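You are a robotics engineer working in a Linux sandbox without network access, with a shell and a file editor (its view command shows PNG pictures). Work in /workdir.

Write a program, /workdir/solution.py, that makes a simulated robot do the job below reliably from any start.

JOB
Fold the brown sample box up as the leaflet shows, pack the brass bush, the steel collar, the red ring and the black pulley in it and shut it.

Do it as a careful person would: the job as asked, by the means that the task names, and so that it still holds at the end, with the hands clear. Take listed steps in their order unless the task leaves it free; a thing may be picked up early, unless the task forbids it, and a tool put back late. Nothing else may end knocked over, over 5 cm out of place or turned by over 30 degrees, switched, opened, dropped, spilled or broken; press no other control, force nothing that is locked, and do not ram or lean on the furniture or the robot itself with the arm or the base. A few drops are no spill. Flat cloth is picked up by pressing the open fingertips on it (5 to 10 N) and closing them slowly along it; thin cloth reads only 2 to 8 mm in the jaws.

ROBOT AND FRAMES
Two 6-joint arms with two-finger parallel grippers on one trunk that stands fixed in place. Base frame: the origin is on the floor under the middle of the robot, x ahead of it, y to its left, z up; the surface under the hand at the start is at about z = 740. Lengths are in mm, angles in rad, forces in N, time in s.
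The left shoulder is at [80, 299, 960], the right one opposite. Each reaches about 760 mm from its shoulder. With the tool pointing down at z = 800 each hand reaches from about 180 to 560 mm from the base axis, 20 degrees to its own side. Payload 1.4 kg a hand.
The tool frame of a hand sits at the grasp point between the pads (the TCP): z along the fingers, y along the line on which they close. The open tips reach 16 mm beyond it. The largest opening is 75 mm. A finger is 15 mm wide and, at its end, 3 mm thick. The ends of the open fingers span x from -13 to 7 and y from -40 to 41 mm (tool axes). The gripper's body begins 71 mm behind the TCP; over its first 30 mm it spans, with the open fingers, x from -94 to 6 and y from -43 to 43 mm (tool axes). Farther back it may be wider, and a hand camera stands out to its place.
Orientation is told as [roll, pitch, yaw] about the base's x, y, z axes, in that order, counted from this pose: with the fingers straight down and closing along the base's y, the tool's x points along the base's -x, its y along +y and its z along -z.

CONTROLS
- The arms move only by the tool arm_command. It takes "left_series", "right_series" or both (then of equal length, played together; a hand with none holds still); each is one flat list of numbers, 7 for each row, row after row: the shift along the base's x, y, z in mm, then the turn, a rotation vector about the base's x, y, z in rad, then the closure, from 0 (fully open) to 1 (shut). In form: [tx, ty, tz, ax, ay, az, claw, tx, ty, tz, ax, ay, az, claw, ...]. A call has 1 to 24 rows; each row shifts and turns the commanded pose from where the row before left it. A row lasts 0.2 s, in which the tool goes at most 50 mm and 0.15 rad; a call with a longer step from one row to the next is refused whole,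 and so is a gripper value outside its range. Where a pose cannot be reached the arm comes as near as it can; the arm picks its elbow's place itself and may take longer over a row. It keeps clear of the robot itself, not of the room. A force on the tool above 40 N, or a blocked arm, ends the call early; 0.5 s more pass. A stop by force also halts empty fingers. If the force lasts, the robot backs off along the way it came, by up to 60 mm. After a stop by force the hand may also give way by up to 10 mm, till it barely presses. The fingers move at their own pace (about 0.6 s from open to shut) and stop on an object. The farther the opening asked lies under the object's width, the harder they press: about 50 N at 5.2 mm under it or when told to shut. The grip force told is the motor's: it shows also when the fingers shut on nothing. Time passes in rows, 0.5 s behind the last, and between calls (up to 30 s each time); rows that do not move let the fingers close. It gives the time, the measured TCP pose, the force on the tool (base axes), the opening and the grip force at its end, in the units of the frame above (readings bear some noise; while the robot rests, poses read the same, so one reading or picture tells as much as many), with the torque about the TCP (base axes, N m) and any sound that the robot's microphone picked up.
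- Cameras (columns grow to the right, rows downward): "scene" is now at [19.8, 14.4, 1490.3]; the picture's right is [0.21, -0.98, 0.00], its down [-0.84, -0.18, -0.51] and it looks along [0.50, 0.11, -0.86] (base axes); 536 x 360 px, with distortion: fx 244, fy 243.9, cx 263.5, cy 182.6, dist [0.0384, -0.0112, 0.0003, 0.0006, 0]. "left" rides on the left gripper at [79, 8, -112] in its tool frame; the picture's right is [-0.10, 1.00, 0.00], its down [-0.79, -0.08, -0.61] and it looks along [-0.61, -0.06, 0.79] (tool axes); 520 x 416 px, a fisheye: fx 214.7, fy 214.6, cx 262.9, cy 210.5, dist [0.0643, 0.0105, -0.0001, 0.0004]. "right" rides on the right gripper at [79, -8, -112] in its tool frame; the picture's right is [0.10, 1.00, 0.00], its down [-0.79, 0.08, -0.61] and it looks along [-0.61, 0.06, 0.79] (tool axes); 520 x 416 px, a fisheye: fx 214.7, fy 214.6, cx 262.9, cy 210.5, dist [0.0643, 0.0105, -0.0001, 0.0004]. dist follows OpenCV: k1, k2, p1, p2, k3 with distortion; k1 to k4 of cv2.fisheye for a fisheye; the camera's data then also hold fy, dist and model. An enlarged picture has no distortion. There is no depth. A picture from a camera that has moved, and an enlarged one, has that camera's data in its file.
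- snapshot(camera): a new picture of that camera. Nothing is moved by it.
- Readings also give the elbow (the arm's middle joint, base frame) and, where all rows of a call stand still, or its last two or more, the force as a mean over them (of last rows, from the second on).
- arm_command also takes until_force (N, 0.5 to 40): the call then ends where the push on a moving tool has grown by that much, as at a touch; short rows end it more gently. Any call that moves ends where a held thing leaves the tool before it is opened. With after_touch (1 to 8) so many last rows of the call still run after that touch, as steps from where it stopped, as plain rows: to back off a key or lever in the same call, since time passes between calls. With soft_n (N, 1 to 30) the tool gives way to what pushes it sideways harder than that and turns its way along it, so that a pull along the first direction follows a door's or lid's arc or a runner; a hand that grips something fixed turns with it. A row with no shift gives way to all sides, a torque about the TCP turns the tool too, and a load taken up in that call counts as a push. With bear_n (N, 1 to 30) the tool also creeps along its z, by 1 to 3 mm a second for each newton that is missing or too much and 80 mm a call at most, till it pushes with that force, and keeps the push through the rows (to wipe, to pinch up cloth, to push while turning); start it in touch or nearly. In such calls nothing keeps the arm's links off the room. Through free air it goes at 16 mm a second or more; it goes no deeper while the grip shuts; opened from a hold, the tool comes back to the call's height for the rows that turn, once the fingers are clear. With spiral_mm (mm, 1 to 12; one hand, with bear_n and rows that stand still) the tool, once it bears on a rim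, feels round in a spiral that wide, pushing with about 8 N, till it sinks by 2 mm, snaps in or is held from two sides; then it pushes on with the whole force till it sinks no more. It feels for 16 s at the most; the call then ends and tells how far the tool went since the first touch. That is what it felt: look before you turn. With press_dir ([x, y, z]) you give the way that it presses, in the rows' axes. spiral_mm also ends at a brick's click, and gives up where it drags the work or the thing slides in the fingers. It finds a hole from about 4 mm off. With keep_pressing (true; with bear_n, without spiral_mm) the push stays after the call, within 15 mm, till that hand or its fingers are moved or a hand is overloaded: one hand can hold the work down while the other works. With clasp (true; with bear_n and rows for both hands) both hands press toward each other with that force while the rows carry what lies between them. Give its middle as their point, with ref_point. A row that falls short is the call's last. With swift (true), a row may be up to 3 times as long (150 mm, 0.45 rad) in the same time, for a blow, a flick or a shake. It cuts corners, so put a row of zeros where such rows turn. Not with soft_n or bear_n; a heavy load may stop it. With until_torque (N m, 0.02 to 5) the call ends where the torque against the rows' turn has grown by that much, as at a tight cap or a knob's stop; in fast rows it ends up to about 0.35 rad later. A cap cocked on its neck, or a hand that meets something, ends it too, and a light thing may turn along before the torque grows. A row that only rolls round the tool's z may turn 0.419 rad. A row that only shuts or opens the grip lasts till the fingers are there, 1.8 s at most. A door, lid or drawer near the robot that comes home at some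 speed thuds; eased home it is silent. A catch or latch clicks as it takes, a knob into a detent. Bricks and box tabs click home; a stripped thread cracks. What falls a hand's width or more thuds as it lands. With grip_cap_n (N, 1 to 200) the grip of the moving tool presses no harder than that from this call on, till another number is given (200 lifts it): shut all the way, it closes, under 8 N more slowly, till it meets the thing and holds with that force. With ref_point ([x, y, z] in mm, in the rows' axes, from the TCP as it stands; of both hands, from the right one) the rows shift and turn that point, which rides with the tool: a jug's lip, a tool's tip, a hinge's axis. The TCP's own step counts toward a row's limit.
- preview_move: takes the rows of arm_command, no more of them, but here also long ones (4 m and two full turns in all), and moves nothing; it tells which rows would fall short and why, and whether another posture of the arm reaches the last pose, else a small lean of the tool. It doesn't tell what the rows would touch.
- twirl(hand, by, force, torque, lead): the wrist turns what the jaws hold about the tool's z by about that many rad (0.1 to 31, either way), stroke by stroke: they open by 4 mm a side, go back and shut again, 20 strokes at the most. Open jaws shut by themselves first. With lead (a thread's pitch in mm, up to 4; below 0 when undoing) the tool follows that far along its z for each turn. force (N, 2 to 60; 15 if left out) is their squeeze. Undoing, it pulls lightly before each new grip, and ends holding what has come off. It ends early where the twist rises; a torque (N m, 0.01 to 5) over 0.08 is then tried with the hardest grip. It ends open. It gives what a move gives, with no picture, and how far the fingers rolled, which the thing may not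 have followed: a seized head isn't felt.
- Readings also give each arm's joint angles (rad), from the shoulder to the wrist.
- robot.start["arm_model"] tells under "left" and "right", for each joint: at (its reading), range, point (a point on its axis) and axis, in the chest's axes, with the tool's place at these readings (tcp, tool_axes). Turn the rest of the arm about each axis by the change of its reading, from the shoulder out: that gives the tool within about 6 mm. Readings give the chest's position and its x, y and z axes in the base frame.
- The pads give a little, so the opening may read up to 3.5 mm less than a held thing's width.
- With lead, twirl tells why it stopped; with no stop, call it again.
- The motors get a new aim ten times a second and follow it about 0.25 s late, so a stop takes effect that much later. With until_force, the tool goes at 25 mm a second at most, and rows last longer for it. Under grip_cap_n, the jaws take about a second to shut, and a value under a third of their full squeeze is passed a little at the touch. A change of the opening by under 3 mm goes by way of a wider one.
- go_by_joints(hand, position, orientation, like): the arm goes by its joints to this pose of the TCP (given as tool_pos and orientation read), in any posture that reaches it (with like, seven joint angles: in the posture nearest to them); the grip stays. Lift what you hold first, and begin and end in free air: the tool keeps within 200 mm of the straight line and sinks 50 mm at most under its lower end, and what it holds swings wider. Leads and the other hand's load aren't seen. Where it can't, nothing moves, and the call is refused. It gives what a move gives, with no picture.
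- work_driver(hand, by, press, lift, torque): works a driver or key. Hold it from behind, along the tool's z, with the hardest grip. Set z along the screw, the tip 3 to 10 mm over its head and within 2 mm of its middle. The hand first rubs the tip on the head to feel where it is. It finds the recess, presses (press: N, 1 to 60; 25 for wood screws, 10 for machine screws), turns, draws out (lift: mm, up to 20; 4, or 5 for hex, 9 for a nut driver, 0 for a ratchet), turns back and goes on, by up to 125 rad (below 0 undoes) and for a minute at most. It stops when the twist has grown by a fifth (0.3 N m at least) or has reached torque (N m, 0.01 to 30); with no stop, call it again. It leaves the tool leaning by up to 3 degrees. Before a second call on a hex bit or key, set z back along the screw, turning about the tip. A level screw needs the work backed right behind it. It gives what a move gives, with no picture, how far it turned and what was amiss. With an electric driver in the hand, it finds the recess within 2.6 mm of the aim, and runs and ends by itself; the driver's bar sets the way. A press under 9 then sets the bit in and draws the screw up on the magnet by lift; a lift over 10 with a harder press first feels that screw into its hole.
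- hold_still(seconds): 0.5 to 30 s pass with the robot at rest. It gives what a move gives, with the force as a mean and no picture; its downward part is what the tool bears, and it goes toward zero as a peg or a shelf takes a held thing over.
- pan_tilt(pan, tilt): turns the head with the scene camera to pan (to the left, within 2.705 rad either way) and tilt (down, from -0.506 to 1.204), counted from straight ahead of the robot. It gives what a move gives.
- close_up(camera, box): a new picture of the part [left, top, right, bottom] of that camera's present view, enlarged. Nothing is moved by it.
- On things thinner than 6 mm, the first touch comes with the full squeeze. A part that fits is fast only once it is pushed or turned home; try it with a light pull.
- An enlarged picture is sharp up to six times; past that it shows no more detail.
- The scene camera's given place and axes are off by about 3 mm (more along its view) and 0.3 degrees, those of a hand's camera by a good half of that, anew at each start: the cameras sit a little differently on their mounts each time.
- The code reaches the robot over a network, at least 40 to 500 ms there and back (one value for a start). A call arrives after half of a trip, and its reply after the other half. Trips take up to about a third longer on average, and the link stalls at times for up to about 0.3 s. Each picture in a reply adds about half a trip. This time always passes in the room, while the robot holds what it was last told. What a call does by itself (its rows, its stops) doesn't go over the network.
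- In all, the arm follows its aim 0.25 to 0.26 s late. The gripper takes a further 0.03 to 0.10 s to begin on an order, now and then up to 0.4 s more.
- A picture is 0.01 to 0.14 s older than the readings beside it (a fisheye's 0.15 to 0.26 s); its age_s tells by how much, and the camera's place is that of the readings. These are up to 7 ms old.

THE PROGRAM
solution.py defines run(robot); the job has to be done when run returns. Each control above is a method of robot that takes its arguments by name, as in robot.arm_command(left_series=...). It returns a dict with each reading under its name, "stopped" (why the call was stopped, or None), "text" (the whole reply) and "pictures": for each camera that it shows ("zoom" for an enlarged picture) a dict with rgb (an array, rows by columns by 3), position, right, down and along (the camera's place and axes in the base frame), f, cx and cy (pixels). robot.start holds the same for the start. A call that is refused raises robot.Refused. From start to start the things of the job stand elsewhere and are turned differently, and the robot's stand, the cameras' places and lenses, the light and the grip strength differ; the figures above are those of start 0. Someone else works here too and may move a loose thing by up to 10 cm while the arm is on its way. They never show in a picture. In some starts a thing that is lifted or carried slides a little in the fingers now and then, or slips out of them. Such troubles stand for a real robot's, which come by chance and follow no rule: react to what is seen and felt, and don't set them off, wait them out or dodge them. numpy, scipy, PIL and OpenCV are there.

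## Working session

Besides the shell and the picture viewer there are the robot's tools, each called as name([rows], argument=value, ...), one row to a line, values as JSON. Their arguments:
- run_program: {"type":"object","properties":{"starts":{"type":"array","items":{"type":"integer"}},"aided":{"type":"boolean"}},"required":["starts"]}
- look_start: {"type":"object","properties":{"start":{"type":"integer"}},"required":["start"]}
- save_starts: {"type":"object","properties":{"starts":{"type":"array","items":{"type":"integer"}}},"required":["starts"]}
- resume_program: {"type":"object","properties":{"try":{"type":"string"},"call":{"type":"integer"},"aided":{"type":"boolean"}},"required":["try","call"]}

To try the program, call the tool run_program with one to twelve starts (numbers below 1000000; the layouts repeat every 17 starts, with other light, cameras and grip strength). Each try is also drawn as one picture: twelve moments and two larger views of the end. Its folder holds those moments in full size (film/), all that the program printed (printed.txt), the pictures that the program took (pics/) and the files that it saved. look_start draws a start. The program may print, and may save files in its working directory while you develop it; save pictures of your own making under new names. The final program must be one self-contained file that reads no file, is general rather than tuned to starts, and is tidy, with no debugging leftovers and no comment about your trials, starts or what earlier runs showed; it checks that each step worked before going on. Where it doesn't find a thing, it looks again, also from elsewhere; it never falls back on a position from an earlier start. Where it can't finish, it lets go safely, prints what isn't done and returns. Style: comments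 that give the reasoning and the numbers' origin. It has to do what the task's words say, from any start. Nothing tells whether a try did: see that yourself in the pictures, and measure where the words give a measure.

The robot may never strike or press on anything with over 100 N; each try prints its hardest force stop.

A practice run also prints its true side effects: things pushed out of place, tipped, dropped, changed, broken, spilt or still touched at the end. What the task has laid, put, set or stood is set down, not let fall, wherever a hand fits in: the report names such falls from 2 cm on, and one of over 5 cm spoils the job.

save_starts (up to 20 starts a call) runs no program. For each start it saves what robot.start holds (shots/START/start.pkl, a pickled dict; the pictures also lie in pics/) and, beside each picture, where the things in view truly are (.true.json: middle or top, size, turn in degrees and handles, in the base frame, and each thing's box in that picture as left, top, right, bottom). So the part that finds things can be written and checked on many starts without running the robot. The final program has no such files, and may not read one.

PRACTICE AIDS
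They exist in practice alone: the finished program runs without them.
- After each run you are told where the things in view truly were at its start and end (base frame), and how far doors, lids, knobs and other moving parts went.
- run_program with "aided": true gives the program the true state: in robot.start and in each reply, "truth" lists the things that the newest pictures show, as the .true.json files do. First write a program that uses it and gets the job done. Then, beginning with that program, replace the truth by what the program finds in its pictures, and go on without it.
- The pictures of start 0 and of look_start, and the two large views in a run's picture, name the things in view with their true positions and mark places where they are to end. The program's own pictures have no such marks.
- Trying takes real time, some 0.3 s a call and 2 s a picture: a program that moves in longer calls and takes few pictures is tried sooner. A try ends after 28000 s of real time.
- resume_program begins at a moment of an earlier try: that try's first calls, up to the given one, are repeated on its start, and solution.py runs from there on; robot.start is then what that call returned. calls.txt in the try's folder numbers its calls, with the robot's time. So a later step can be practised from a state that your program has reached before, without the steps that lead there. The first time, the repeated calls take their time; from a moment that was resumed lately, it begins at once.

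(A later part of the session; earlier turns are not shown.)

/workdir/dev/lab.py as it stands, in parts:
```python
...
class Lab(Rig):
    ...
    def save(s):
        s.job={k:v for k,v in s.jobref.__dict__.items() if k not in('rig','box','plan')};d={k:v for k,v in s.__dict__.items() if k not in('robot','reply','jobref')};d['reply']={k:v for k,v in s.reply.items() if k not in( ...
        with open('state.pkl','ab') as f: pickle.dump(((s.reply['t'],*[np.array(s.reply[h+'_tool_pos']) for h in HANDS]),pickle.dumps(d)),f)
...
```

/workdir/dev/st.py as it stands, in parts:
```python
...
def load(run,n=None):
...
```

View /workdir/v/peer.png

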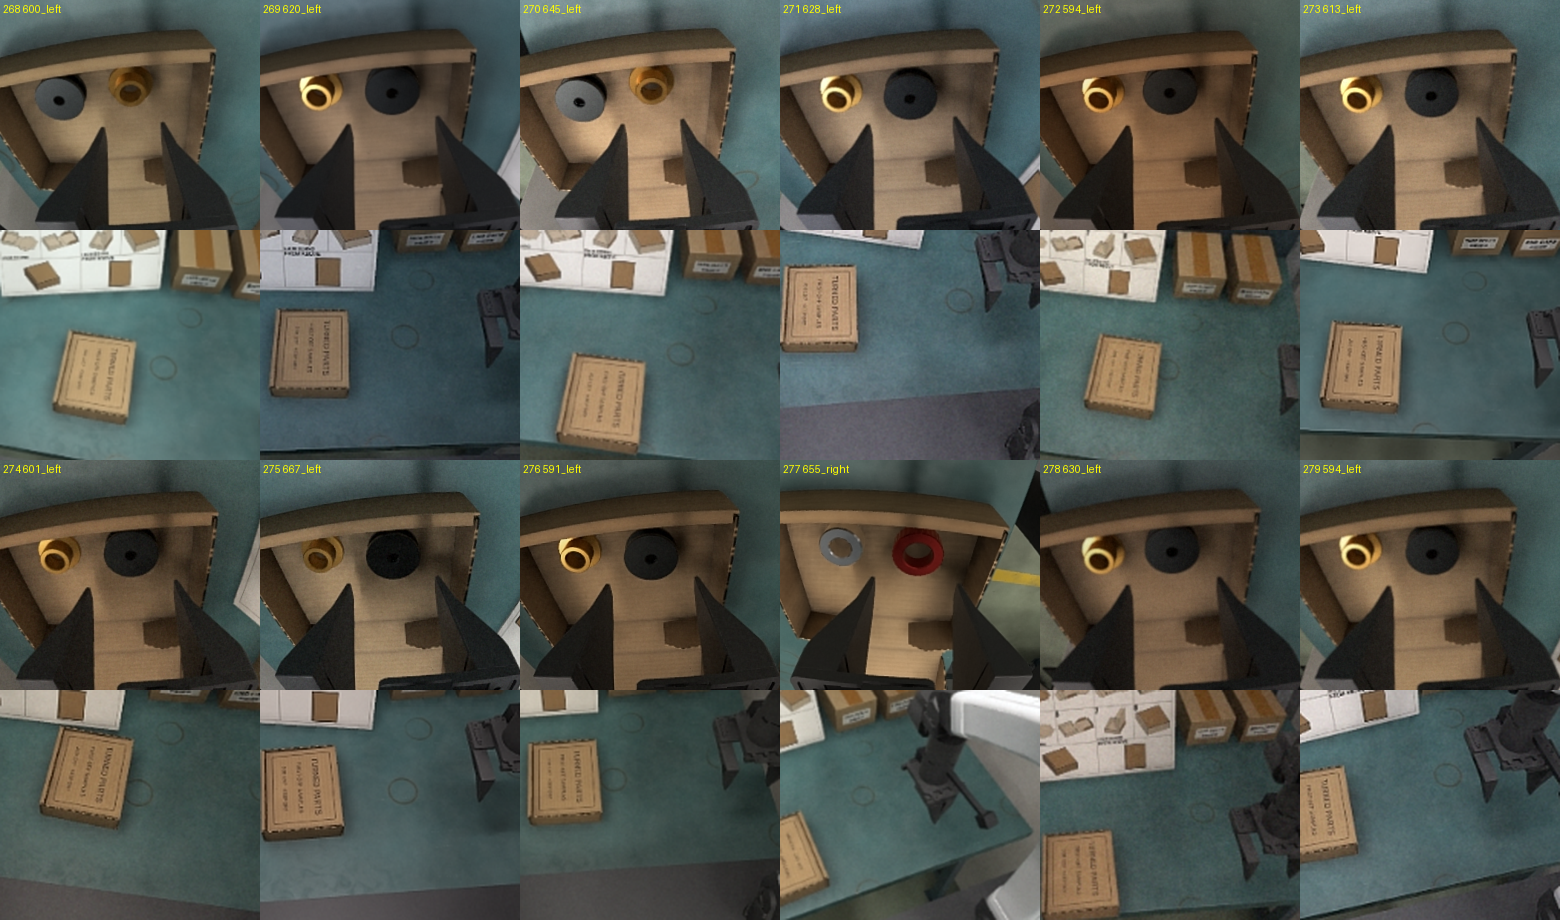

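```bash
cd /workdir; python3 - <<'EOF'
import glob,json
for f in sorted(glob.glob('runs/110_start268/pics/6*.json')):
    j=json.load(open(f));print(f.split('/')[-1],j['position'],j['along'])
EOF
```

```text
600_left.json [420.4, 134.2, 929.3] [-0.0355, -0.7172, -0.696]
604_right.json [265.8, -350.5, 905.1] [0.7236, -0.0455, -0.6888]
616_right.json [359.3, -127.8, 937.6] [-0.0963, 0.7414, -0.6641]
624_right.json [363.9, -129.9, 920.8] [-0.0964, 0.7407, -0.6648]
627_right.json [345.9, -387.3, 906.0] [0.7233, -0.0998, -0.6833]
638_right.json [427.8, -130.3, 938.0] [-0.1081, 0.7481, -0.6548]
647_right.json [427.5, -130.0, 919.7] [-0.1005, 0.741, -0.664]
651_left.json [386.1, 65.5, 925.8] [-0.0249, -0.7758, -0.6305]
654_right.json [309.0, -255.6, 1073.5] [0.5836, 0.4156, -0.6976]
656_left.json [307.6, 80.8, 953.3] [0.6033, -0.0222, -0.7973]
665_right.json [284.0, -168.9, 892.3] [0.1813, 0.9833, -0.0147]
671_left.json [427.3, 116.4, 938.3] [0.5948, -0.6215, -0.5097]
682_left.json [304.0, 203.9, 925.4] [0.5916, -0.6267, -0.5072]
689_left.json [326.7, 239.1, 908.2] [0.5848, -0.6711, -0.4557]
695_scene.json [21.5, 11.5, 1491.5] [0.5176, 0.0885, -0.851]
696_left.json [215.7, 321.5, 1032.4] [0.6055, -0.0247, -0.7955]
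697_right.json [205.7, -325.5, 1028.1] [0.5867, 0.0919, -0.8046]
```

```bash
cd /workdir; cat > /tmp/peer.py <<'EOF'
import glob,json,numpy as np
from PIL import Image,ImageDraw
W=Image.new('RGB',(4*340,3*300))
for k,s in enumerate(range(268,280)):
    d=f'runs/110_start{s}'
    lead='right' if s%17 in(5,11) else 'left'
    best=None
    for f in sorted(glob.glob(f'{d}/pics/*_{lead}.json')):
        j=json.load(open(f));p,a=j['position'],j['along']
        if 900<p[2]<960 and abs(p[1])<105 and abs(a[0])<0.3 and abs(a[1])>0.7: best=f,p
    print(s,best)
    im=Image.open(best[0][:-4]+'png').convert('RGB').crop((90,30,430,330));ImageDraw.Draw(im).text((3,3),f'{s} '+best[0].split('/')[-1][:-5],fill=(255,255,0))
    W.paste(im,((k%4)*340,(k//4)*300))
W.save('v/peer.png')
EOF
python3 /tmp/peer.py
```

```text
268 ('runs/110_start268/pics/651_left.json', [386.1, 65.5, 925.8])
269 ('runs/110_start269/pics/671_left.json', [394.0, 56.1, 918.9])
270 ('runs/110_start270/pics/694_left.json', [404.8, 75.1, 921.8])
271 ('runs/110_start271/pics/677_left.json', [389.3, 71.9, 918.7])
272 ('runs/110_start272/pics/645_left.json', [397.4, 57.1, 923.0])
273 ('runs/110_start273/pics/663_left.json', [392.9, 67.8, 918.5])
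274 ('runs/110_start274/pics/651_left.json', [402.7, 72.0, 921.0])
275 ('runs/110_start275/pics/716_left.json', [400.1, 76.6, 918.4])
276 ('runs/110_start276/pics/643_left.json', [398.6, 74.9, 921.7])
277 ('runs/110_start277/pics/705_right.json', [390.1, -61.5, 919.6])
278 ('runs/110_start278/pics/679_left.json', [395.5, 83.0, 925.1])
279 ('runs/110_start279/pics/647_left.json', [402.4, 61.7, 922.6])
```

View /workdir/v/peer.png

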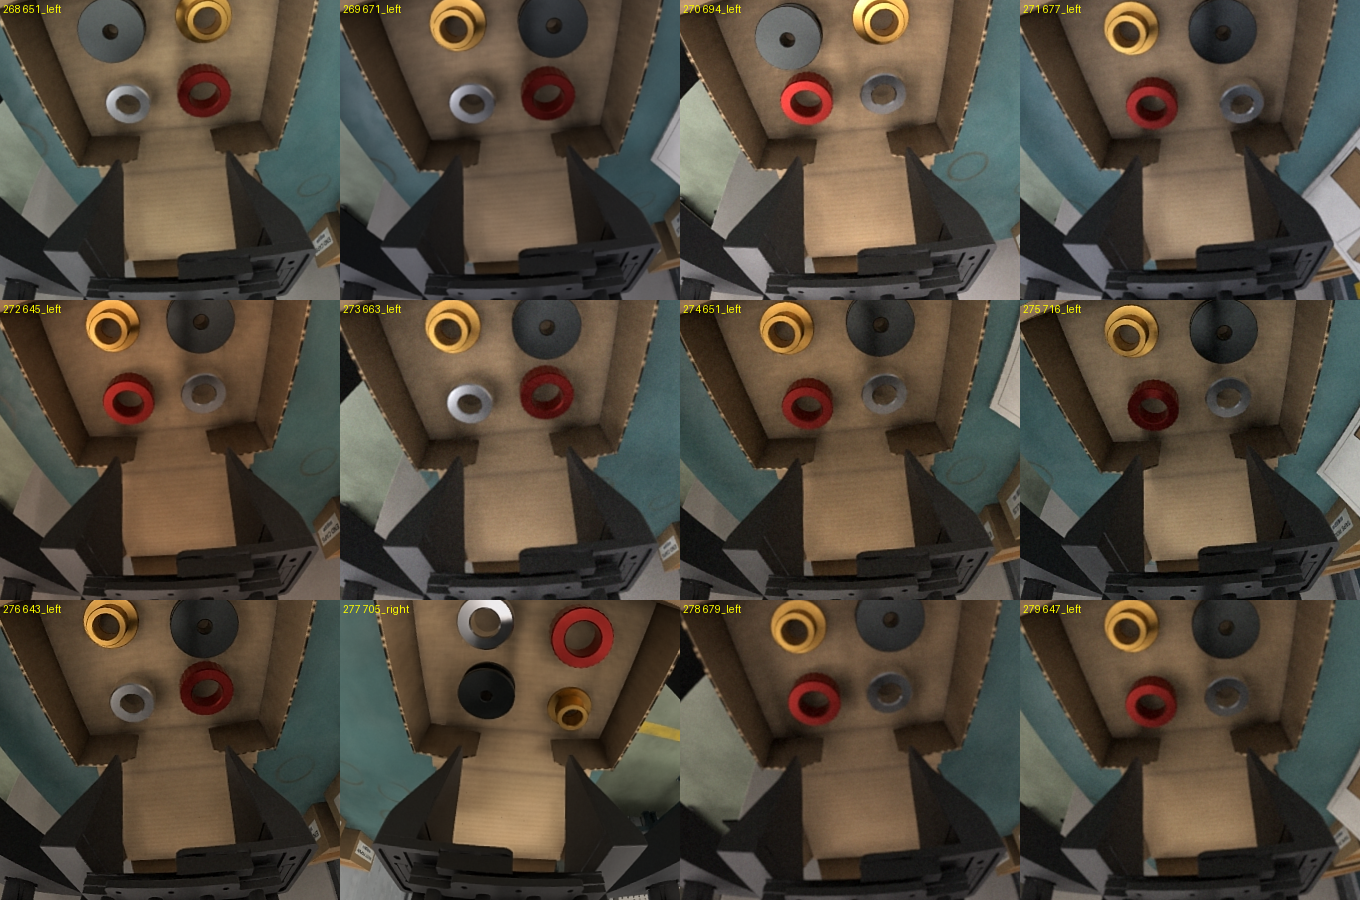

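run_program(starts=[280,281,282,283,284])

```text
start 280: the program ran to its end; ended at 1149 s after 650 calls; force stops 0; side effects: none; picture: runs/111_start280/film.png
truly, at the start (base frame, mm): brown sample box middle [317.0, 218.0, 741.0], turned 179.0 degrees; brass bush middle [292.0, 491.0, 750.0], turned -33.0 degrees; brown sample box inside top [317.0, 217.0, 743.0], turned 179.0 degrees; steel collar middle [443.0, -172.0, 748.0], turned -105.0 degrees; red ring middle [325.0, -188.0, 749.0], turned -96.0 degrees; black pulley middle [549.0, 380.0, 749.0], turned -53.0 degrees; brown sample box lid middle [312.0, 22.0, 741.0], turned to 0.0 degrees (shut 90.0, open 0.0); brown sample box right lid wing middle [207.0, 22.0, 741.0], turned to 0.0 degrees (shut 90.0, open 0.0); brown sample box front wall middle [319.0, 319.0, 741.0], turned to -0.0 degrees (shut 90.0, open 0.0); brown sample box lid flap middle [310.0, -69.0, 741.0], turned to 0.0 degrees (shut 90.0, open 0.0); brown sample box right front ear middle [204.0, 323.0, 741.0], turned to -0.0 degrees (shut 90.0, open 0.0); brown sample box wall top middle [320.0, 346.0, 741.0], turned to -0.0 degrees (shut 90.0, open 0.0); brown sample box right side middle [201.0, 221.0, 741.0], turned to 0.0 degrees (shut 90.0, open 0.0); brown sample box inner wall middle [320.0, 373.0, 741.0], turned to 0.0 degrees (shut 90.0, open 0.0); brown sample box back wall middle [314.0, 118.0, 741.0], turned to -0.0 degrees (shut 90.0, open 0.0); brown sample box right back ear middle [199.0, 121.0, 741.0], turned to 0.0 degrees (shut 90.0, open 0.0)
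truly, at the end (base frame, mm): brown sample box inside top [389.0, 0.0, 743.0], turned 180.0 degrees; brown sample box wall top middle [390.0, 75.0, 790.0], turned to 79.6 degrees (shut 90.0, open 0.0); brown sample box front wall middle [390.0, 78.0, 766.0], turned to 89.5 degrees (shut 90.0, open 0.0); brown sample box inner wall middle [390.0, 71.0, 767.0], turned to 99.4 degrees (shut 90.0, open 0.0); brown sample box back wall middle [389.0, -75.0, 766.0], turned to 90.5 degrees (shut 90.0, open 0.0); brown sample box right side middle [298.0, 2.0, 766.0], turned to 89.6 degrees (shut 90.0, open 0.0); brown sample box right lid wing middle [302.0, -1.0, 768.0], turned to 87.8 degrees (shut 90.0, open 0.0); brown sample box lid middle [389.0, -3.0, 786.0], turned to 92.1 degrees (shut 90.0, open 0.0); brown sample box left side middle [481.0, 1.0, 766.0], turned to 89.6 degrees (shut 90.0, open 0.0); box leaflet middle [714.0, 170.0, 873.0], turned -90.0 degrees
truly, parts that move: brown sample box lid turns from 90 (shut) to 0 (open) degrees: 0 at the start, -1.9 to 92.1 on the way, 92.1 at the end; brown sample box right lid wing turns from 90 (shut) to 0 (open) degrees: 0 at the start, 0 to 139.2 on the way, 87.8 at the end; brown sample box front wall turns from 90 (shut) to 0 (open) degrees: -0 at the start, -1 to 92 on the way, 89.5 at the end; brown sample box lid flap turns from 90 (shut) to 0 (open) degrees: 0 at the start, 0 to 139.6 on the way, 88.2 at the end; brown sample box right front ear turns from 90 (shut) to 0 (open) degrees: -0 at the start, -5.4 to 137.4 on the way, 89.6 at the end; brown sample box wall top turns from 90 (shut) to 0 (open) degrees: -0 at the start, -0 to 97.7 on the way, 79.6 at the end; brown sample box right side turns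 from 90 (shut) to 0 (open) degrees: 0 at the start, 0 to 138.3 on the way, 89.6 at the end; brown sample box inner wall turns from 90 (shut) to 0 (open) degrees: 0 at the start, 0 to 108.9 on the way, 99.4 at the end
The box is folded, packed and shut.

start 281: the program ran to its end; ended at 1142 s after 655 calls; force stops 0; side effects: none; picture: runs/111_start281/film.png
truly, at the start (base frame, mm): brown sample box middle [445.0, 135.0, 741.0], turned 178.0 degrees; brass bush middle [498.0, 405.0, 750.0], turned -80.0 degrees; brown sample box inside top [445.0, 133.0, 743.0], turned 178.0 degrees; steel collar middle [606.0, -277.0, 748.0], turned -62.0 degrees; red ring middle [363.0, -305.0, 749.0], turned 108.0 degrees; black pulley middle [575.0, 349.0, 749.0], turned -104.0 degrees; brown sample box right lid wing middle [334.0, -61.0, 741.0], turned to 0.0 degrees (shut 90.0, open 0.0); brown sample box lid middle [440.0, -61.0, 741.0], turned to 0.0 degrees (shut 90.0, open 0.0); brown sample box right back ear middle [327.0, 38.0, 741.0], turned to 0.0 degrees (shut 90.0, open 0.0); brown sample box lid flap middle [437.0, -152.0, 741.0], turned to 0.0 degrees (shut 90.0, open 0.0); brown sample box right side middle [329.0, 138.0, 741.0], turned to 0.0 degrees (shut 90.0, open 0.0); brown sample box right front ear middle [332.0, 240.0, 741.0], turned to -0.0 degrees (shut 90.0, open 0.0); brown sample box back wall middle [442.0, 34.0, 741.0], turned to -0.0 degrees (shut 90.0, open 0.0); brown sample box front wall middle [448.0, 236.0, 741.0], turned to -0.0 degrees (shut 90.0, open 0.0); brown sample box left lid wing middle [545.0, -67.0, 741.0], turned to 0.0 degrees (shut 90.0, open 0.0); brown sample box wall top middle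 [448.0, 263.0, 741.0], turned to -0.0 degrees (shut 90.0, open 0.0)
truly, at the end (base frame, mm): brown sample box inside top [391.0, 11.0, 743.0], turned 179.0 degrees; brown sample box wall top middle [392.0, 87.0, 790.0], turned to 79.5 degrees (shut 90.0, open 0.0); brown sample box front wall middle [392.0, 90.0, 766.0], turned to 89.5 degrees (shut 90.0, open 0.0); brown sample box inner wall middle [392.0, 83.0, 767.0], turned to 99.5 degrees (shut 90.0, open 0.0); brown sample box back wall middle [390.0, -63.0, 766.0], turned to 90.5 degrees (shut 90.0, open 0.0); brown sample box right side middle [300.0, 14.0, 766.0], turned to 89.5 degrees (shut 90.0, open 0.0); brown sample box right lid wing middle [303.0, 12.0, 768.0], turned to 87.8 degrees (shut 90.0, open 0.0); brown sample box lid middle [391.0, 8.0, 786.0], turned to 92.1 degrees (shut 90.0, open 0.0); brown sample box left side middle [483.0, 12.0, 766.0], turned to 89.5 degrees (shut 90.0, open 0.0)
truly, parts that move: brown sample box right lid wing turns from 90 (shut) to 0 (open) degrees: 0 at the start, 0 to 138.9 on the way, 87.8 at the end; brown sample box lid turns from 90 (shut) to 0 (open) degrees: 0 at the start, -1.7 to 92.1 on the way, 92.1 at the end; brown sample box right back ear turns from 90 (shut) to 0 (open) degrees: 0 at the start, -6.2 to 135.4 on the way, 91.6 at the end; brown sample box lid flap turns from 90 (shut) to 0 (open) degrees: 0 at the start, 0 to 139.6 on the way, 88.2 at the end; brown sample box right side turns from 90 (shut) to 0 (open) degrees: 0 at the start, 0 to 138.7 on the way, 89.5 at the end; brown sample box right front ear turns from 90 (shut) to 0 (open) degrees: -0 at the start, -6 to 137.3 on the way, 89.6 at the end; brown sample box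 back wall turns from 90 (shut) to 0 (open) degrees: -0 at the start, -1.8 to 90.6 on the way, 90.5 at the end; brown sample box front wall turns from 90 (shut) to 0 (open) degrees: -0 at the start, -0.4 to 92.1 on the way, 89.5 at the end
The box is folded, packed and shut.

start 282: the program ran to its end; ended at 1155 s after 678 calls; force stops 1, the hardest at 40 N; side effects: none; picture: runs/111_start282/film.png
truly, at the start (base frame, mm): brown sample box middle [325.0, 171.0, 741.0], turned 160.0 degrees; brass bush middle [602.0, 380.0, 750.0], turned 170.0 degrees; brown sample box inside top [324.0, 169.0, 743.0], turned 160.0 degrees; steel collar middle [348.0, -210.0, 748.0], turned -79.0 degrees; red ring middle [425.0, -268.0, 749.0], turned -60.0 degrees; black pulley middle [412.0, 460.0, 749.0], turned 145.0 degrees; brown sample box lid middle [257.0, -14.0, 741.0], turned to 0.0 degrees (shut 90.0, open 0.0); brown sample box lid flap middle [226.0, -99.0, 741.0], turned to 0.0 degrees (shut 90.0, open 0.0); brown sample box left lid wing middle [355.0, -53.0, 741.0], turned to 0.0 degrees (shut 90.0, open 0.0); brown sample box back wall middle [290.0, 76.0, 741.0], turned to -0.0 degrees (shut 90.0, open 0.0); brown sample box right lid wing middle [157.0, 20.0, 741.0], turned to 0.0 degrees (shut 90.0, open 0.0); brown sample box left back ear middle [399.0, 37.0, 741.0], turned to 0.0 degrees (shut 90.0, open 0.0); brown sample box right back ear middle [182.0, 116.0, 741.0], turned to 0.0 degrees (shut 90.0, open 0.0); brown sample box front wall middle [359.0, 265.0, 741.0], turned to -0.0 degrees (shut 90.0, open 0.0); brown sample box wall top middle [369.0, 291.0, 741.0], turned to -0.0 degrees (shut 90.0, open 0.0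); brown sample box right front ear middle [252.0, 307.0, 741.0], turned to -0.0 degrees (shut 90.0, open 0.0)
truly, at the end (base frame, mm): brown sample box inside top [406.0, 18.0, 743.0], turned 179.0 degrees; brown sample box wall top middle [408.0, 93.0, 790.0], turned to 80.2 degrees (shut 90.0, open 0.0); brown sample box front wall middle [408.0, 96.0, 766.0], turned to 89.5 degrees (shut 90.0, open 0.0); brown sample box inner wall middle [408.0, 89.0, 767.0], turned to 98.8 degrees (shut 90.0, open 0.0); brown sample box back wall middle [405.0, -57.0, 766.0], turned to 90.4 degrees (shut 90.0, open 0.0); brown sample box right side middle [315.0, 22.0, 766.0], turned to 89.5 degrees (shut 90.0, open 0.0); brown sample box right lid wing middle [319.0, 19.0, 768.0], turned to 87.8 degrees (shut 90.0, open 0.0); brown sample box lid middle [406.0, 15.0, 786.0], turned to 92.2 degrees (shut 90.0, open 0.0); brown sample box left side middle [498.0, 17.0, 766.0], turned to 89.5 degrees (shut 90.0, open 0.0); box leaflet middle [640.0, 103.0, 873.0], turned -92.0 degrees
truly, parts that move: brown sample box lid turns from 90 (shut) to 0 (open) degrees: 0 at the start, -1.7 to 92.2 on the way, 92.2 at the end; brown sample box lid flap turns from 90 (shut) to 0 (open) degrees: 0 at the start, 0 to 138.7 on the way, 88.1 at the end; brown sample box left lid wing turns from 90 (shut) to 0 (open) degrees: 0 at the start, 0 to 139.3 on the way, 87.8 at the end; brown sample box back wall turns from 90 (shut) to 0 (open) degrees: -0 at the start, -1.4 to 90.5 on the way, 90.4 at the end; brown sample box right lid wing turns from 90 (shut) to 0 (open) degrees: 0 at the start, 0 to 137.4 on the way, 87.8 at the end; brown sample box left back ear turns from 90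 (shut) to 0 (open) degrees: 0 at the start, -6.4 to 135.4 on the way, 90.2 at the end; brown sample box right back ear turns from 90 (shut) to 0 (open) degrees: 0 at the start, -5 to 137.6 on the way, 90.2 at the end; brown sample box front wall turns from 90 (shut) to 0 (open) degrees: -0 at the start, -0.1 to 92.1 on the way, 89.5 at the end
The box is folded, packed and shut.

start 283: the program ran to its end; ended at 1110 s after 679 calls; force stops 0; side effects: none; picture: runs/111_start283/film.png
truly, at the start (base frame, mm): brown sample box middle [439.0, -64.0, 741.0], turned 21.0 degrees; brass bush middle [475.0, 361.0, 750.0], turned -2.0 degrees; brown sample box inside top [438.0, -62.0, 743.0], turned 21.0 degrees; steel collar middle [533.0, -351.0, 748.0], turned -146.0 degrees; red ring middle [325.0, -337.0, 749.0], turned 52.0 degrees; black pulley middle [552.0, 215.0, 749.0], turned -129.0 degrees; brown sample box left front ear middle [367.0, -201.0, 741.0], turned to -0.0 degrees (shut 90.0, open 0.0); brown sample box left lid wing middle [270.0, 86.0, 741.0], turned to 0.0 degrees (shut 90.0, open 0.0); brown sample box lid middle [370.0, 120.0, 741.0], turned to 0.0 degrees (shut 90.0, open 0.0); brown sample box lid flap middle [338.0, 205.0, 741.0], turned to 0.0 degrees (shut 90.0, open 0.0); brown sample box left side middle [331.0, -105.0, 741.0], turned to 0.0 degrees (shut 90.0, open 0.0); brown sample box back wall middle [404.0, 30.0, 741.0], turned to -0.0 degrees (shut 90.0, open 0.0); brown sample box wall top middle [484.0, -184.0, 741.0], turned to -0.0 degrees (shut 90.0, open 0.0); brown sample box front wall middle [474.0, -158.0, 741.0], turned to -0.0 degrees (shut 90.0, open 0.0); brown sample box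 left back ear middle [296.0, -11.0, 741.0], turned to 0.0 degrees (shut 90.0, open 0.0); brown sample box inner wall middle [493.0, -209.0, 741.0], turned to 0.0 degrees (shut 90.0, open 0.0)
truly, at the end (base frame, mm): brown sample box wall top middle [394.0, -91.0, 790.0], turned to 79.1 degrees (shut 90.0, open 0.0); brown sample box front wall middle [394.0, -94.0, 766.0], turned to 89.5 degrees (shut 90.0, open 0.0); brown sample box inner wall middle [394.0, -87.0, 767.0], turned to 99.9 degrees (shut 90.0, open 0.0); brown sample box back wall middle [392.0, 59.0, 766.0], turned to 90.5 degrees (shut 90.0, open 0.0); brown sample box left side middle [301.0, -18.0, 766.0], turned to 89.5 degrees (shut 90.0, open 0.0); brown sample box left lid wing middle [305.0, -16.0, 768.0], turned to 87.8 degrees (shut 90.0, open 0.0); brown sample box lid middle [393.0, -12.0, 786.0], turned to 92.2 degrees (shut 90.0, open 0.0); brown sample box right side middle [485.0, -16.0, 766.0], turned to 89.5 degrees (shut 90.0, open 0.0)
truly, parts that move: brown sample box left front ear turns from 90 (shut) to 0 (open) degrees: -0 at the start, -5.6 to 137.1 on the way, 89.6 at the end; brown sample box left lid wing turns from 90 (shut) to 0 (open) degrees: 0 at the start, 0 to 138.3 on the way, 87.8 at the end; brown sample box lid turns from 90 (shut) to 0 (open) degrees: 0 at the start, -1.8 to 92.2 on the way, 92.2 at the end; brown sample box lid flap turns from 90 (shut) to 0 (open) degrees: 0 at the start, 0 to 139.2 on the way, 88.2 at the end; brown sample box left side turns from 90 (shut) to 0 (open) degrees: 0 at the start, 0 to 138.5 on the way, 89.5 at the end; brown sample box back wall turns from 90 (shut) to 0 (open) degrees: -0 at the start, -2 to 90.5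 on the way, 90.5 at the end; brown sample box wall top turns from 90 (shut) to 0 (open) degrees: -0 at the start, -0.3 to 97.4 on the way, 79.1 at the end; brown sample box front wall turns from 90 (shut) to 0 (open) degrees: -0 at the start, -0.5 to 90 on the way, 89.5 at the end
The box is folded, packed and shut.

start 284: the program ran to its end; ended at 1375 s after 740 calls; force stops 1, the hardest at 40 N; side effects: none; picture: runs/111_start284/film.png
truly, at the start (base frame, mm): brown sample box middle [492.0, 115.0, 741.0], turned 167.0 degrees; brass bush middle [693.0, 298.0, 750.0], turned 97.0 degrees; brown sample box inside top [492.0, 113.0, 743.0], turned 167.0 degrees; steel collar middle [492.0, -300.0, 748.0], turned 174.0 degrees; red ring middle [340.0, -250.0, 749.0], turned -98.0 degrees; black pulley middle [354.0, 354.0, 749.0], turned -39.0 degrees; brown sample box right lid wing middle [344.0, -55.0, 741.0], turned to 0.0 degrees (shut 90.0, open 0.0); brown sample box lid flap middle [426.0, -164.0, 741.0], turned to 0.0 degrees (shut 90.0, open 0.0); brown sample box lid middle [447.0, -76.0, 741.0], turned to 0.0 degrees (shut 90.0, open 0.0); brown sample box right back ear middle [357.0, 44.0, 741.0], turned to 0.0 degrees (shut 90.0, open 0.0); brown sample box right side middle [380.0, 142.0, 741.0], turned to 0.0 degrees (shut 90.0, open 0.0); brown sample box right front ear middle [403.0, 241.0, 741.0], turned to -0.0 degrees (shut 90.0, open 0.0); brown sample box back wall middle [469.0, 17.0, 741.0], turned to -0.0 degrees (shut 90.0, open 0.0); brown sample box left lid wing middle [548.0, -103.0, 741.0], turned to 0.0 degrees (shut 90.0, open 0.0); brown sample box front wall middle [515.0, 213.0,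 741.0], turned to -0.0 degrees (shut 90.0, open 0.0); brown sample box wall top middle [522.0, 240.0, 741.0], turned to -0.0 degrees (shut 90.0, open 0.0)
truly, at the end (base frame, mm): brown sample box inside top [404.0, 17.0, 743.0], turned 177.0 degrees; brown sample box wall top middle [409.0, 92.0, 790.0], turned to 78.6 degrees (shut 90.0, open 0.0); brown sample box front wall middle [409.0, 96.0, 766.0], turned to 89.5 degrees (shut 90.0, open 0.0); brown sample box inner wall middle [409.0, 89.0, 767.0], turned to 100.4 degrees (shut 90.0, open 0.0); brown sample box back wall middle [400.0, -57.0, 766.0], turned to 90.3 degrees (shut 90.0, open 0.0); brown sample box right side middle [313.0, 24.0, 766.0], turned to 89.5 degrees (shut 90.0, open 0.0); brown sample box right lid wing middle [317.0, 22.0, 768.0], turned to 87.8 degrees (shut 90.0, open 0.0); brown sample box lid middle [404.0, 14.0, 786.0], turned to 92.4 degrees (shut 90.0, open 0.0); brown sample box left side middle [496.0, 14.0, 766.0], turned to 89.5 degrees (shut 90.0, open 0.0)
truly, parts that move: brown sample box right lid wing turns from 90 (shut) to 0 (open) degrees: 0 at the start, 0 to 135.6 on the way, 87.8 at the end; brown sample box lid flap turns from 90 (shut) to 0 (open) degrees: 0 at the start, 0 to 139.4 on the way, 87.9 at the end; brown sample box lid turns from 90 (shut) to 0 (open) degrees: 0 at the start, -1.9 to 92.4 on the way, 92.4 at the end; brown sample box right back ear turns from 90 (shut) to 0 (open) degrees: 0 at the start, -2.7 to 135.3 on the way, 89.8 at the end; brown sample box right side turns from 90 (shut) to 0 (open) degrees: 0 at the start, 0 to 136.4 on the way, 89.5 at the end; brown sample box right front ear turns from 90 (shut) to 0 (open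) degrees: -0 at the start, -2.6 to 137.7 on the way, 89.6 at the end; brown sample box back wall turns from 90 (shut) to 0 (open) degrees: -0 at the start, -1.6 to 90.5 on the way, 90.3 at the end; brown sample box left lid wing turns from 90 (shut) to 0 (open) degrees: 0 at the start, 0 to 141.2 on the way, 87.8 at the end
The box is folded, packed and shut.
```

```bash
cd /workdir; for d in runs/108_start*; do awk -v d=$d '/== /{s=$NF} /stopped in row/{print d, s, substr($0,1,190)}' $d/log.txt; done | head -20
```

```text
runs/108_start400 sides    > 187 stopped in row 6 (left hand): the held thing left the tool; the commanded pose is now the measured one
runs/108_start400 front    > 286 stopped in row 6 (left hand): the held thing left the tool; the commanded pose is now the measured one
runs/108_start400 front    > 287 stopped in row 1 (left hand): the held thing left the tool; the commanded pose is now the measured one
runs/108_start400 wings    > 374 stopped in row 6 (right hand): the held thing left the tool; the commanded pose is now the measured one
runs/108_start400 wings    > 468 stopped in row 6 (right hand): the held thing left the tool; the commanded pose is now the measured one
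runs/108_start401 sides    > 112 stopped in row 1 (left hand): the force on the tool passed its limit at 40 N (the readings are from after the stop); the commanded pose is now the measured one
runs/108_start401 sides    > 139 stopped in row 6 (left hand): the held thing left the tool; the commanded pose is now the measured one
runs/108_start401 sides    > 140 stopped in row 2 (left hand): the held thing left the tool; the commanded pose is now the measured one
runs/108_start401 wings    > 374 stopped in row 6 (right hand): the held thing left the tool; the commanded pose is now the measured one
runs/108_start402 sides    > 143 stopped in row 6 (right hand): the held thing left the tool; the commanded pose is now the measured one
runs/108_start402 wings    > 369 stopped in row 6 (left hand): the held thing left the tool; the commanded pose is now the measured one
runs/108_start402 fill    > 566 stopped in row 8 (right hand): the held thing left the tool; the commanded pose is now the measured one
runs/108_start403 sides    > 137 stopped in row 6 (left hand): the held thing left the tool; the commanded pose is now the measured one
runs/108_start403 sides    > 184 stopped in row 6 (left hand): the held thing left the tool; the commanded pose is now the measured one
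runs/108_start403 front    > 278 stopped in row 6 (left hand): the held thing left the tool; the commanded pose is now the measured one
runs/108_start403 wings    > 373 stopped in row 6 (right hand): the held thing left the tool; the commanded pose is now the measured one
runs/108_start403 wings    > 374 stopped in row 2 (right hand): the held thing left the tool; the commanded pose is now the measured one
runs/108_start403 wings    > 375 stopped in row 2 (right hand): the held thing left the tool; the commanded pose is now the measured one
runs/108_start403 wings    > 422 stopped in row 6 (right hand): the held thing left the tool; the commanded pose is now the measured one
runs/108_start403 wings    > 423 stopped in row 2 (right hand): the held thing left the tool; the commanded pose is now the measured one
```

```bash
cd /workdir
grep -h "passed its limit" -B0 runs/108_start*/log.txt | cut -c1-80; for d in runs/108_start*; do awk -v d=$d '/== /{s=$NF} /passed its limit/{print d, s, p} {p=substr($0,1,90)}' $d/log.txt; done
cat > /tmp/peer.py <<'EOF'
import glob,json,numpy as np
from PIL import Image,ImageDraw
W=Image.new('RGB',(5*300,2*270))
for k,s in enumerate(range(280,285)):
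    d=f'runs/111_start{s}'
    lead='right' if s%17 in(5,11) else 'left'
    for f in sorted(glob.glob(f'{d}/pics/*_{lead}.json')):
        j=json.load(open(f));p,a=j['position'],j['along']
        if 900<p[2]<960 and abs(p[1])<105 and abs(a[0])<0.3 and abs(a[1])>0.7: best=f
    im=Image.open(best[:-4]+'png').convert('RGB').crop((110,10,410,280));ImageDraw.Draw(im).text((3,3),f'{s}',fill=(255,255,0))
    W.paste(im,(k*300,0))
    W.paste(Image.open(sorted(glob.glob(f'{d}/pics/*_scene.png'))[-1]).convert('RGB').crop((120,40,420,310)),(k*300,270))
W.save('v/peer.png')
# times at which the program surveyed the parts (scene then left from the drawn-back pose)
for d in sorted(glob.glob('runs/11[01]_start*')):
    fs=sorted(glob.glob(d+'/pics/*.json'));o=[]
    for a,b in zip(fs,fs[1:]):
        if 'scene' in a and 'left' in b and int(b.split('/')[-1][:3])-int(a.split('/')[-1][:3])==1:
            p=json.load(open(b))['position'];o.append((int(a.split('/')[-1][:3]),round(p[1]),round(p[2])))
    print(d[-3:],[n for n,y,z in o])
EOF
python3 /tmp/peer.py
```

```text
   > 112 stopped in row 1 (left hand): the force on the tool passed its limit at
--
   > 98 stopped in row 1 (left hand): the force on the tool passed its limit at 
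--
   > 134 stopped in row 9 (left hand): the force on the tool passed its limit at
runs/108_start401 sides   look left 0.98 #107 t174 box 384,133,179 (true 390,135,180 z2 tilt0) s+=5(5)
runs/108_start405 sides   look left 0.98 #93 t167 box 380,125,182 (true 395,122,181 z1 tilt0) s+=6(6)
runs/108_start409 sides     133 shut side- w59.2 g1 F [ 0.4  1.1 20.2] M [0.3 6.1 2. ] 
268 [1, 6, 695]
269 [1, 6, 159, 715]
270 [1, 6, 739]
271 [1, 6, 722]
272 [1, 6, 689]
273 [1, 6, 707]
274 [1, 6, 695]
275 [1, 6, 761]
276 [1, 7, 687]
277 [1, 749]
278 [1, 6, 724]
279 [1, 6, 691]
280 [1, 6, 708]
281 [1, 6, 711]
282 [1, 6, 449, 734]
283 [1, 6, 735]
284 [1, 6, 799]
```

View /workdir/v/peer.png

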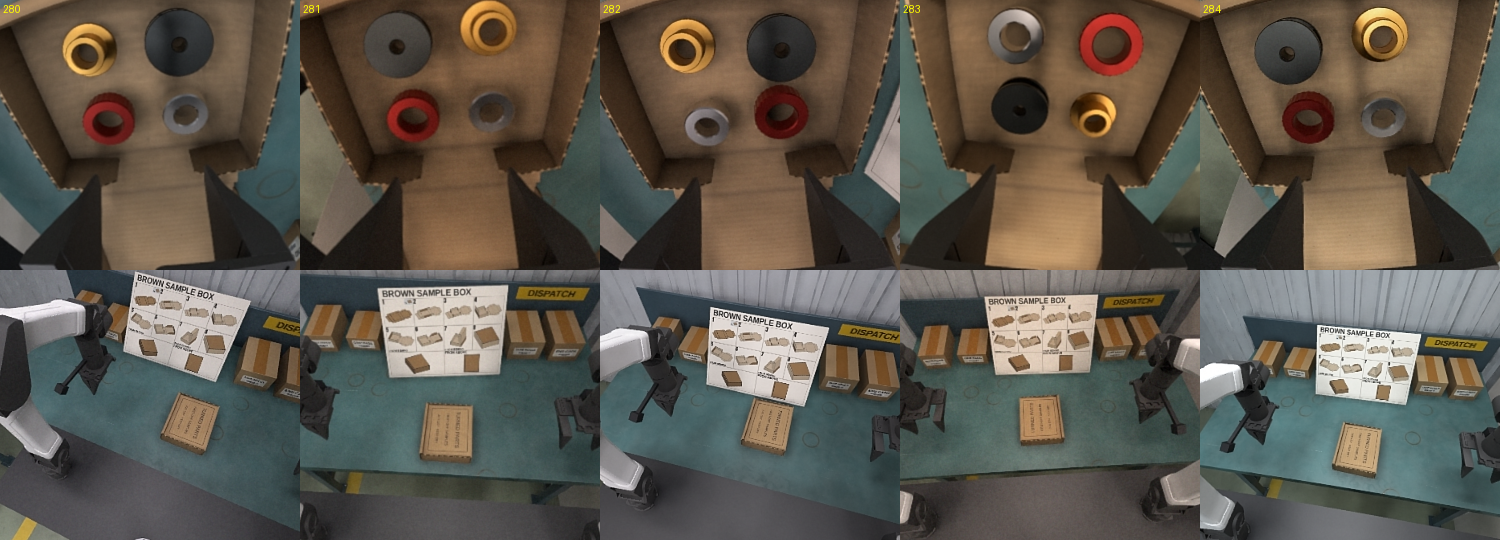

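```bash
cd /workdir; cmp solution.py runs/111_start284/solution.py && cmp solution.py runs/110_start268/solution.py && echo "solution.py is the tested file"; grep -nE "^(import|from) |print\(" solution.py; tail -4 solution.py
```

```text
solution.py is the tested file
9:import re
10:import time
11:from contextlib import suppress
13:import cv2
14:import numpy as np
15:from scipy.spatial import cKDTree
16:from scipy.spatial.transform import Rotation
2141:                print(f'Stopped ({reason}). Not done: ' + ', '.join(what for what, _, _ in plan[index:]) + '.')
2143:        print('The box is folded, packed and shut.')


def run(robot):
    Job(Rig(robot)).do()
```

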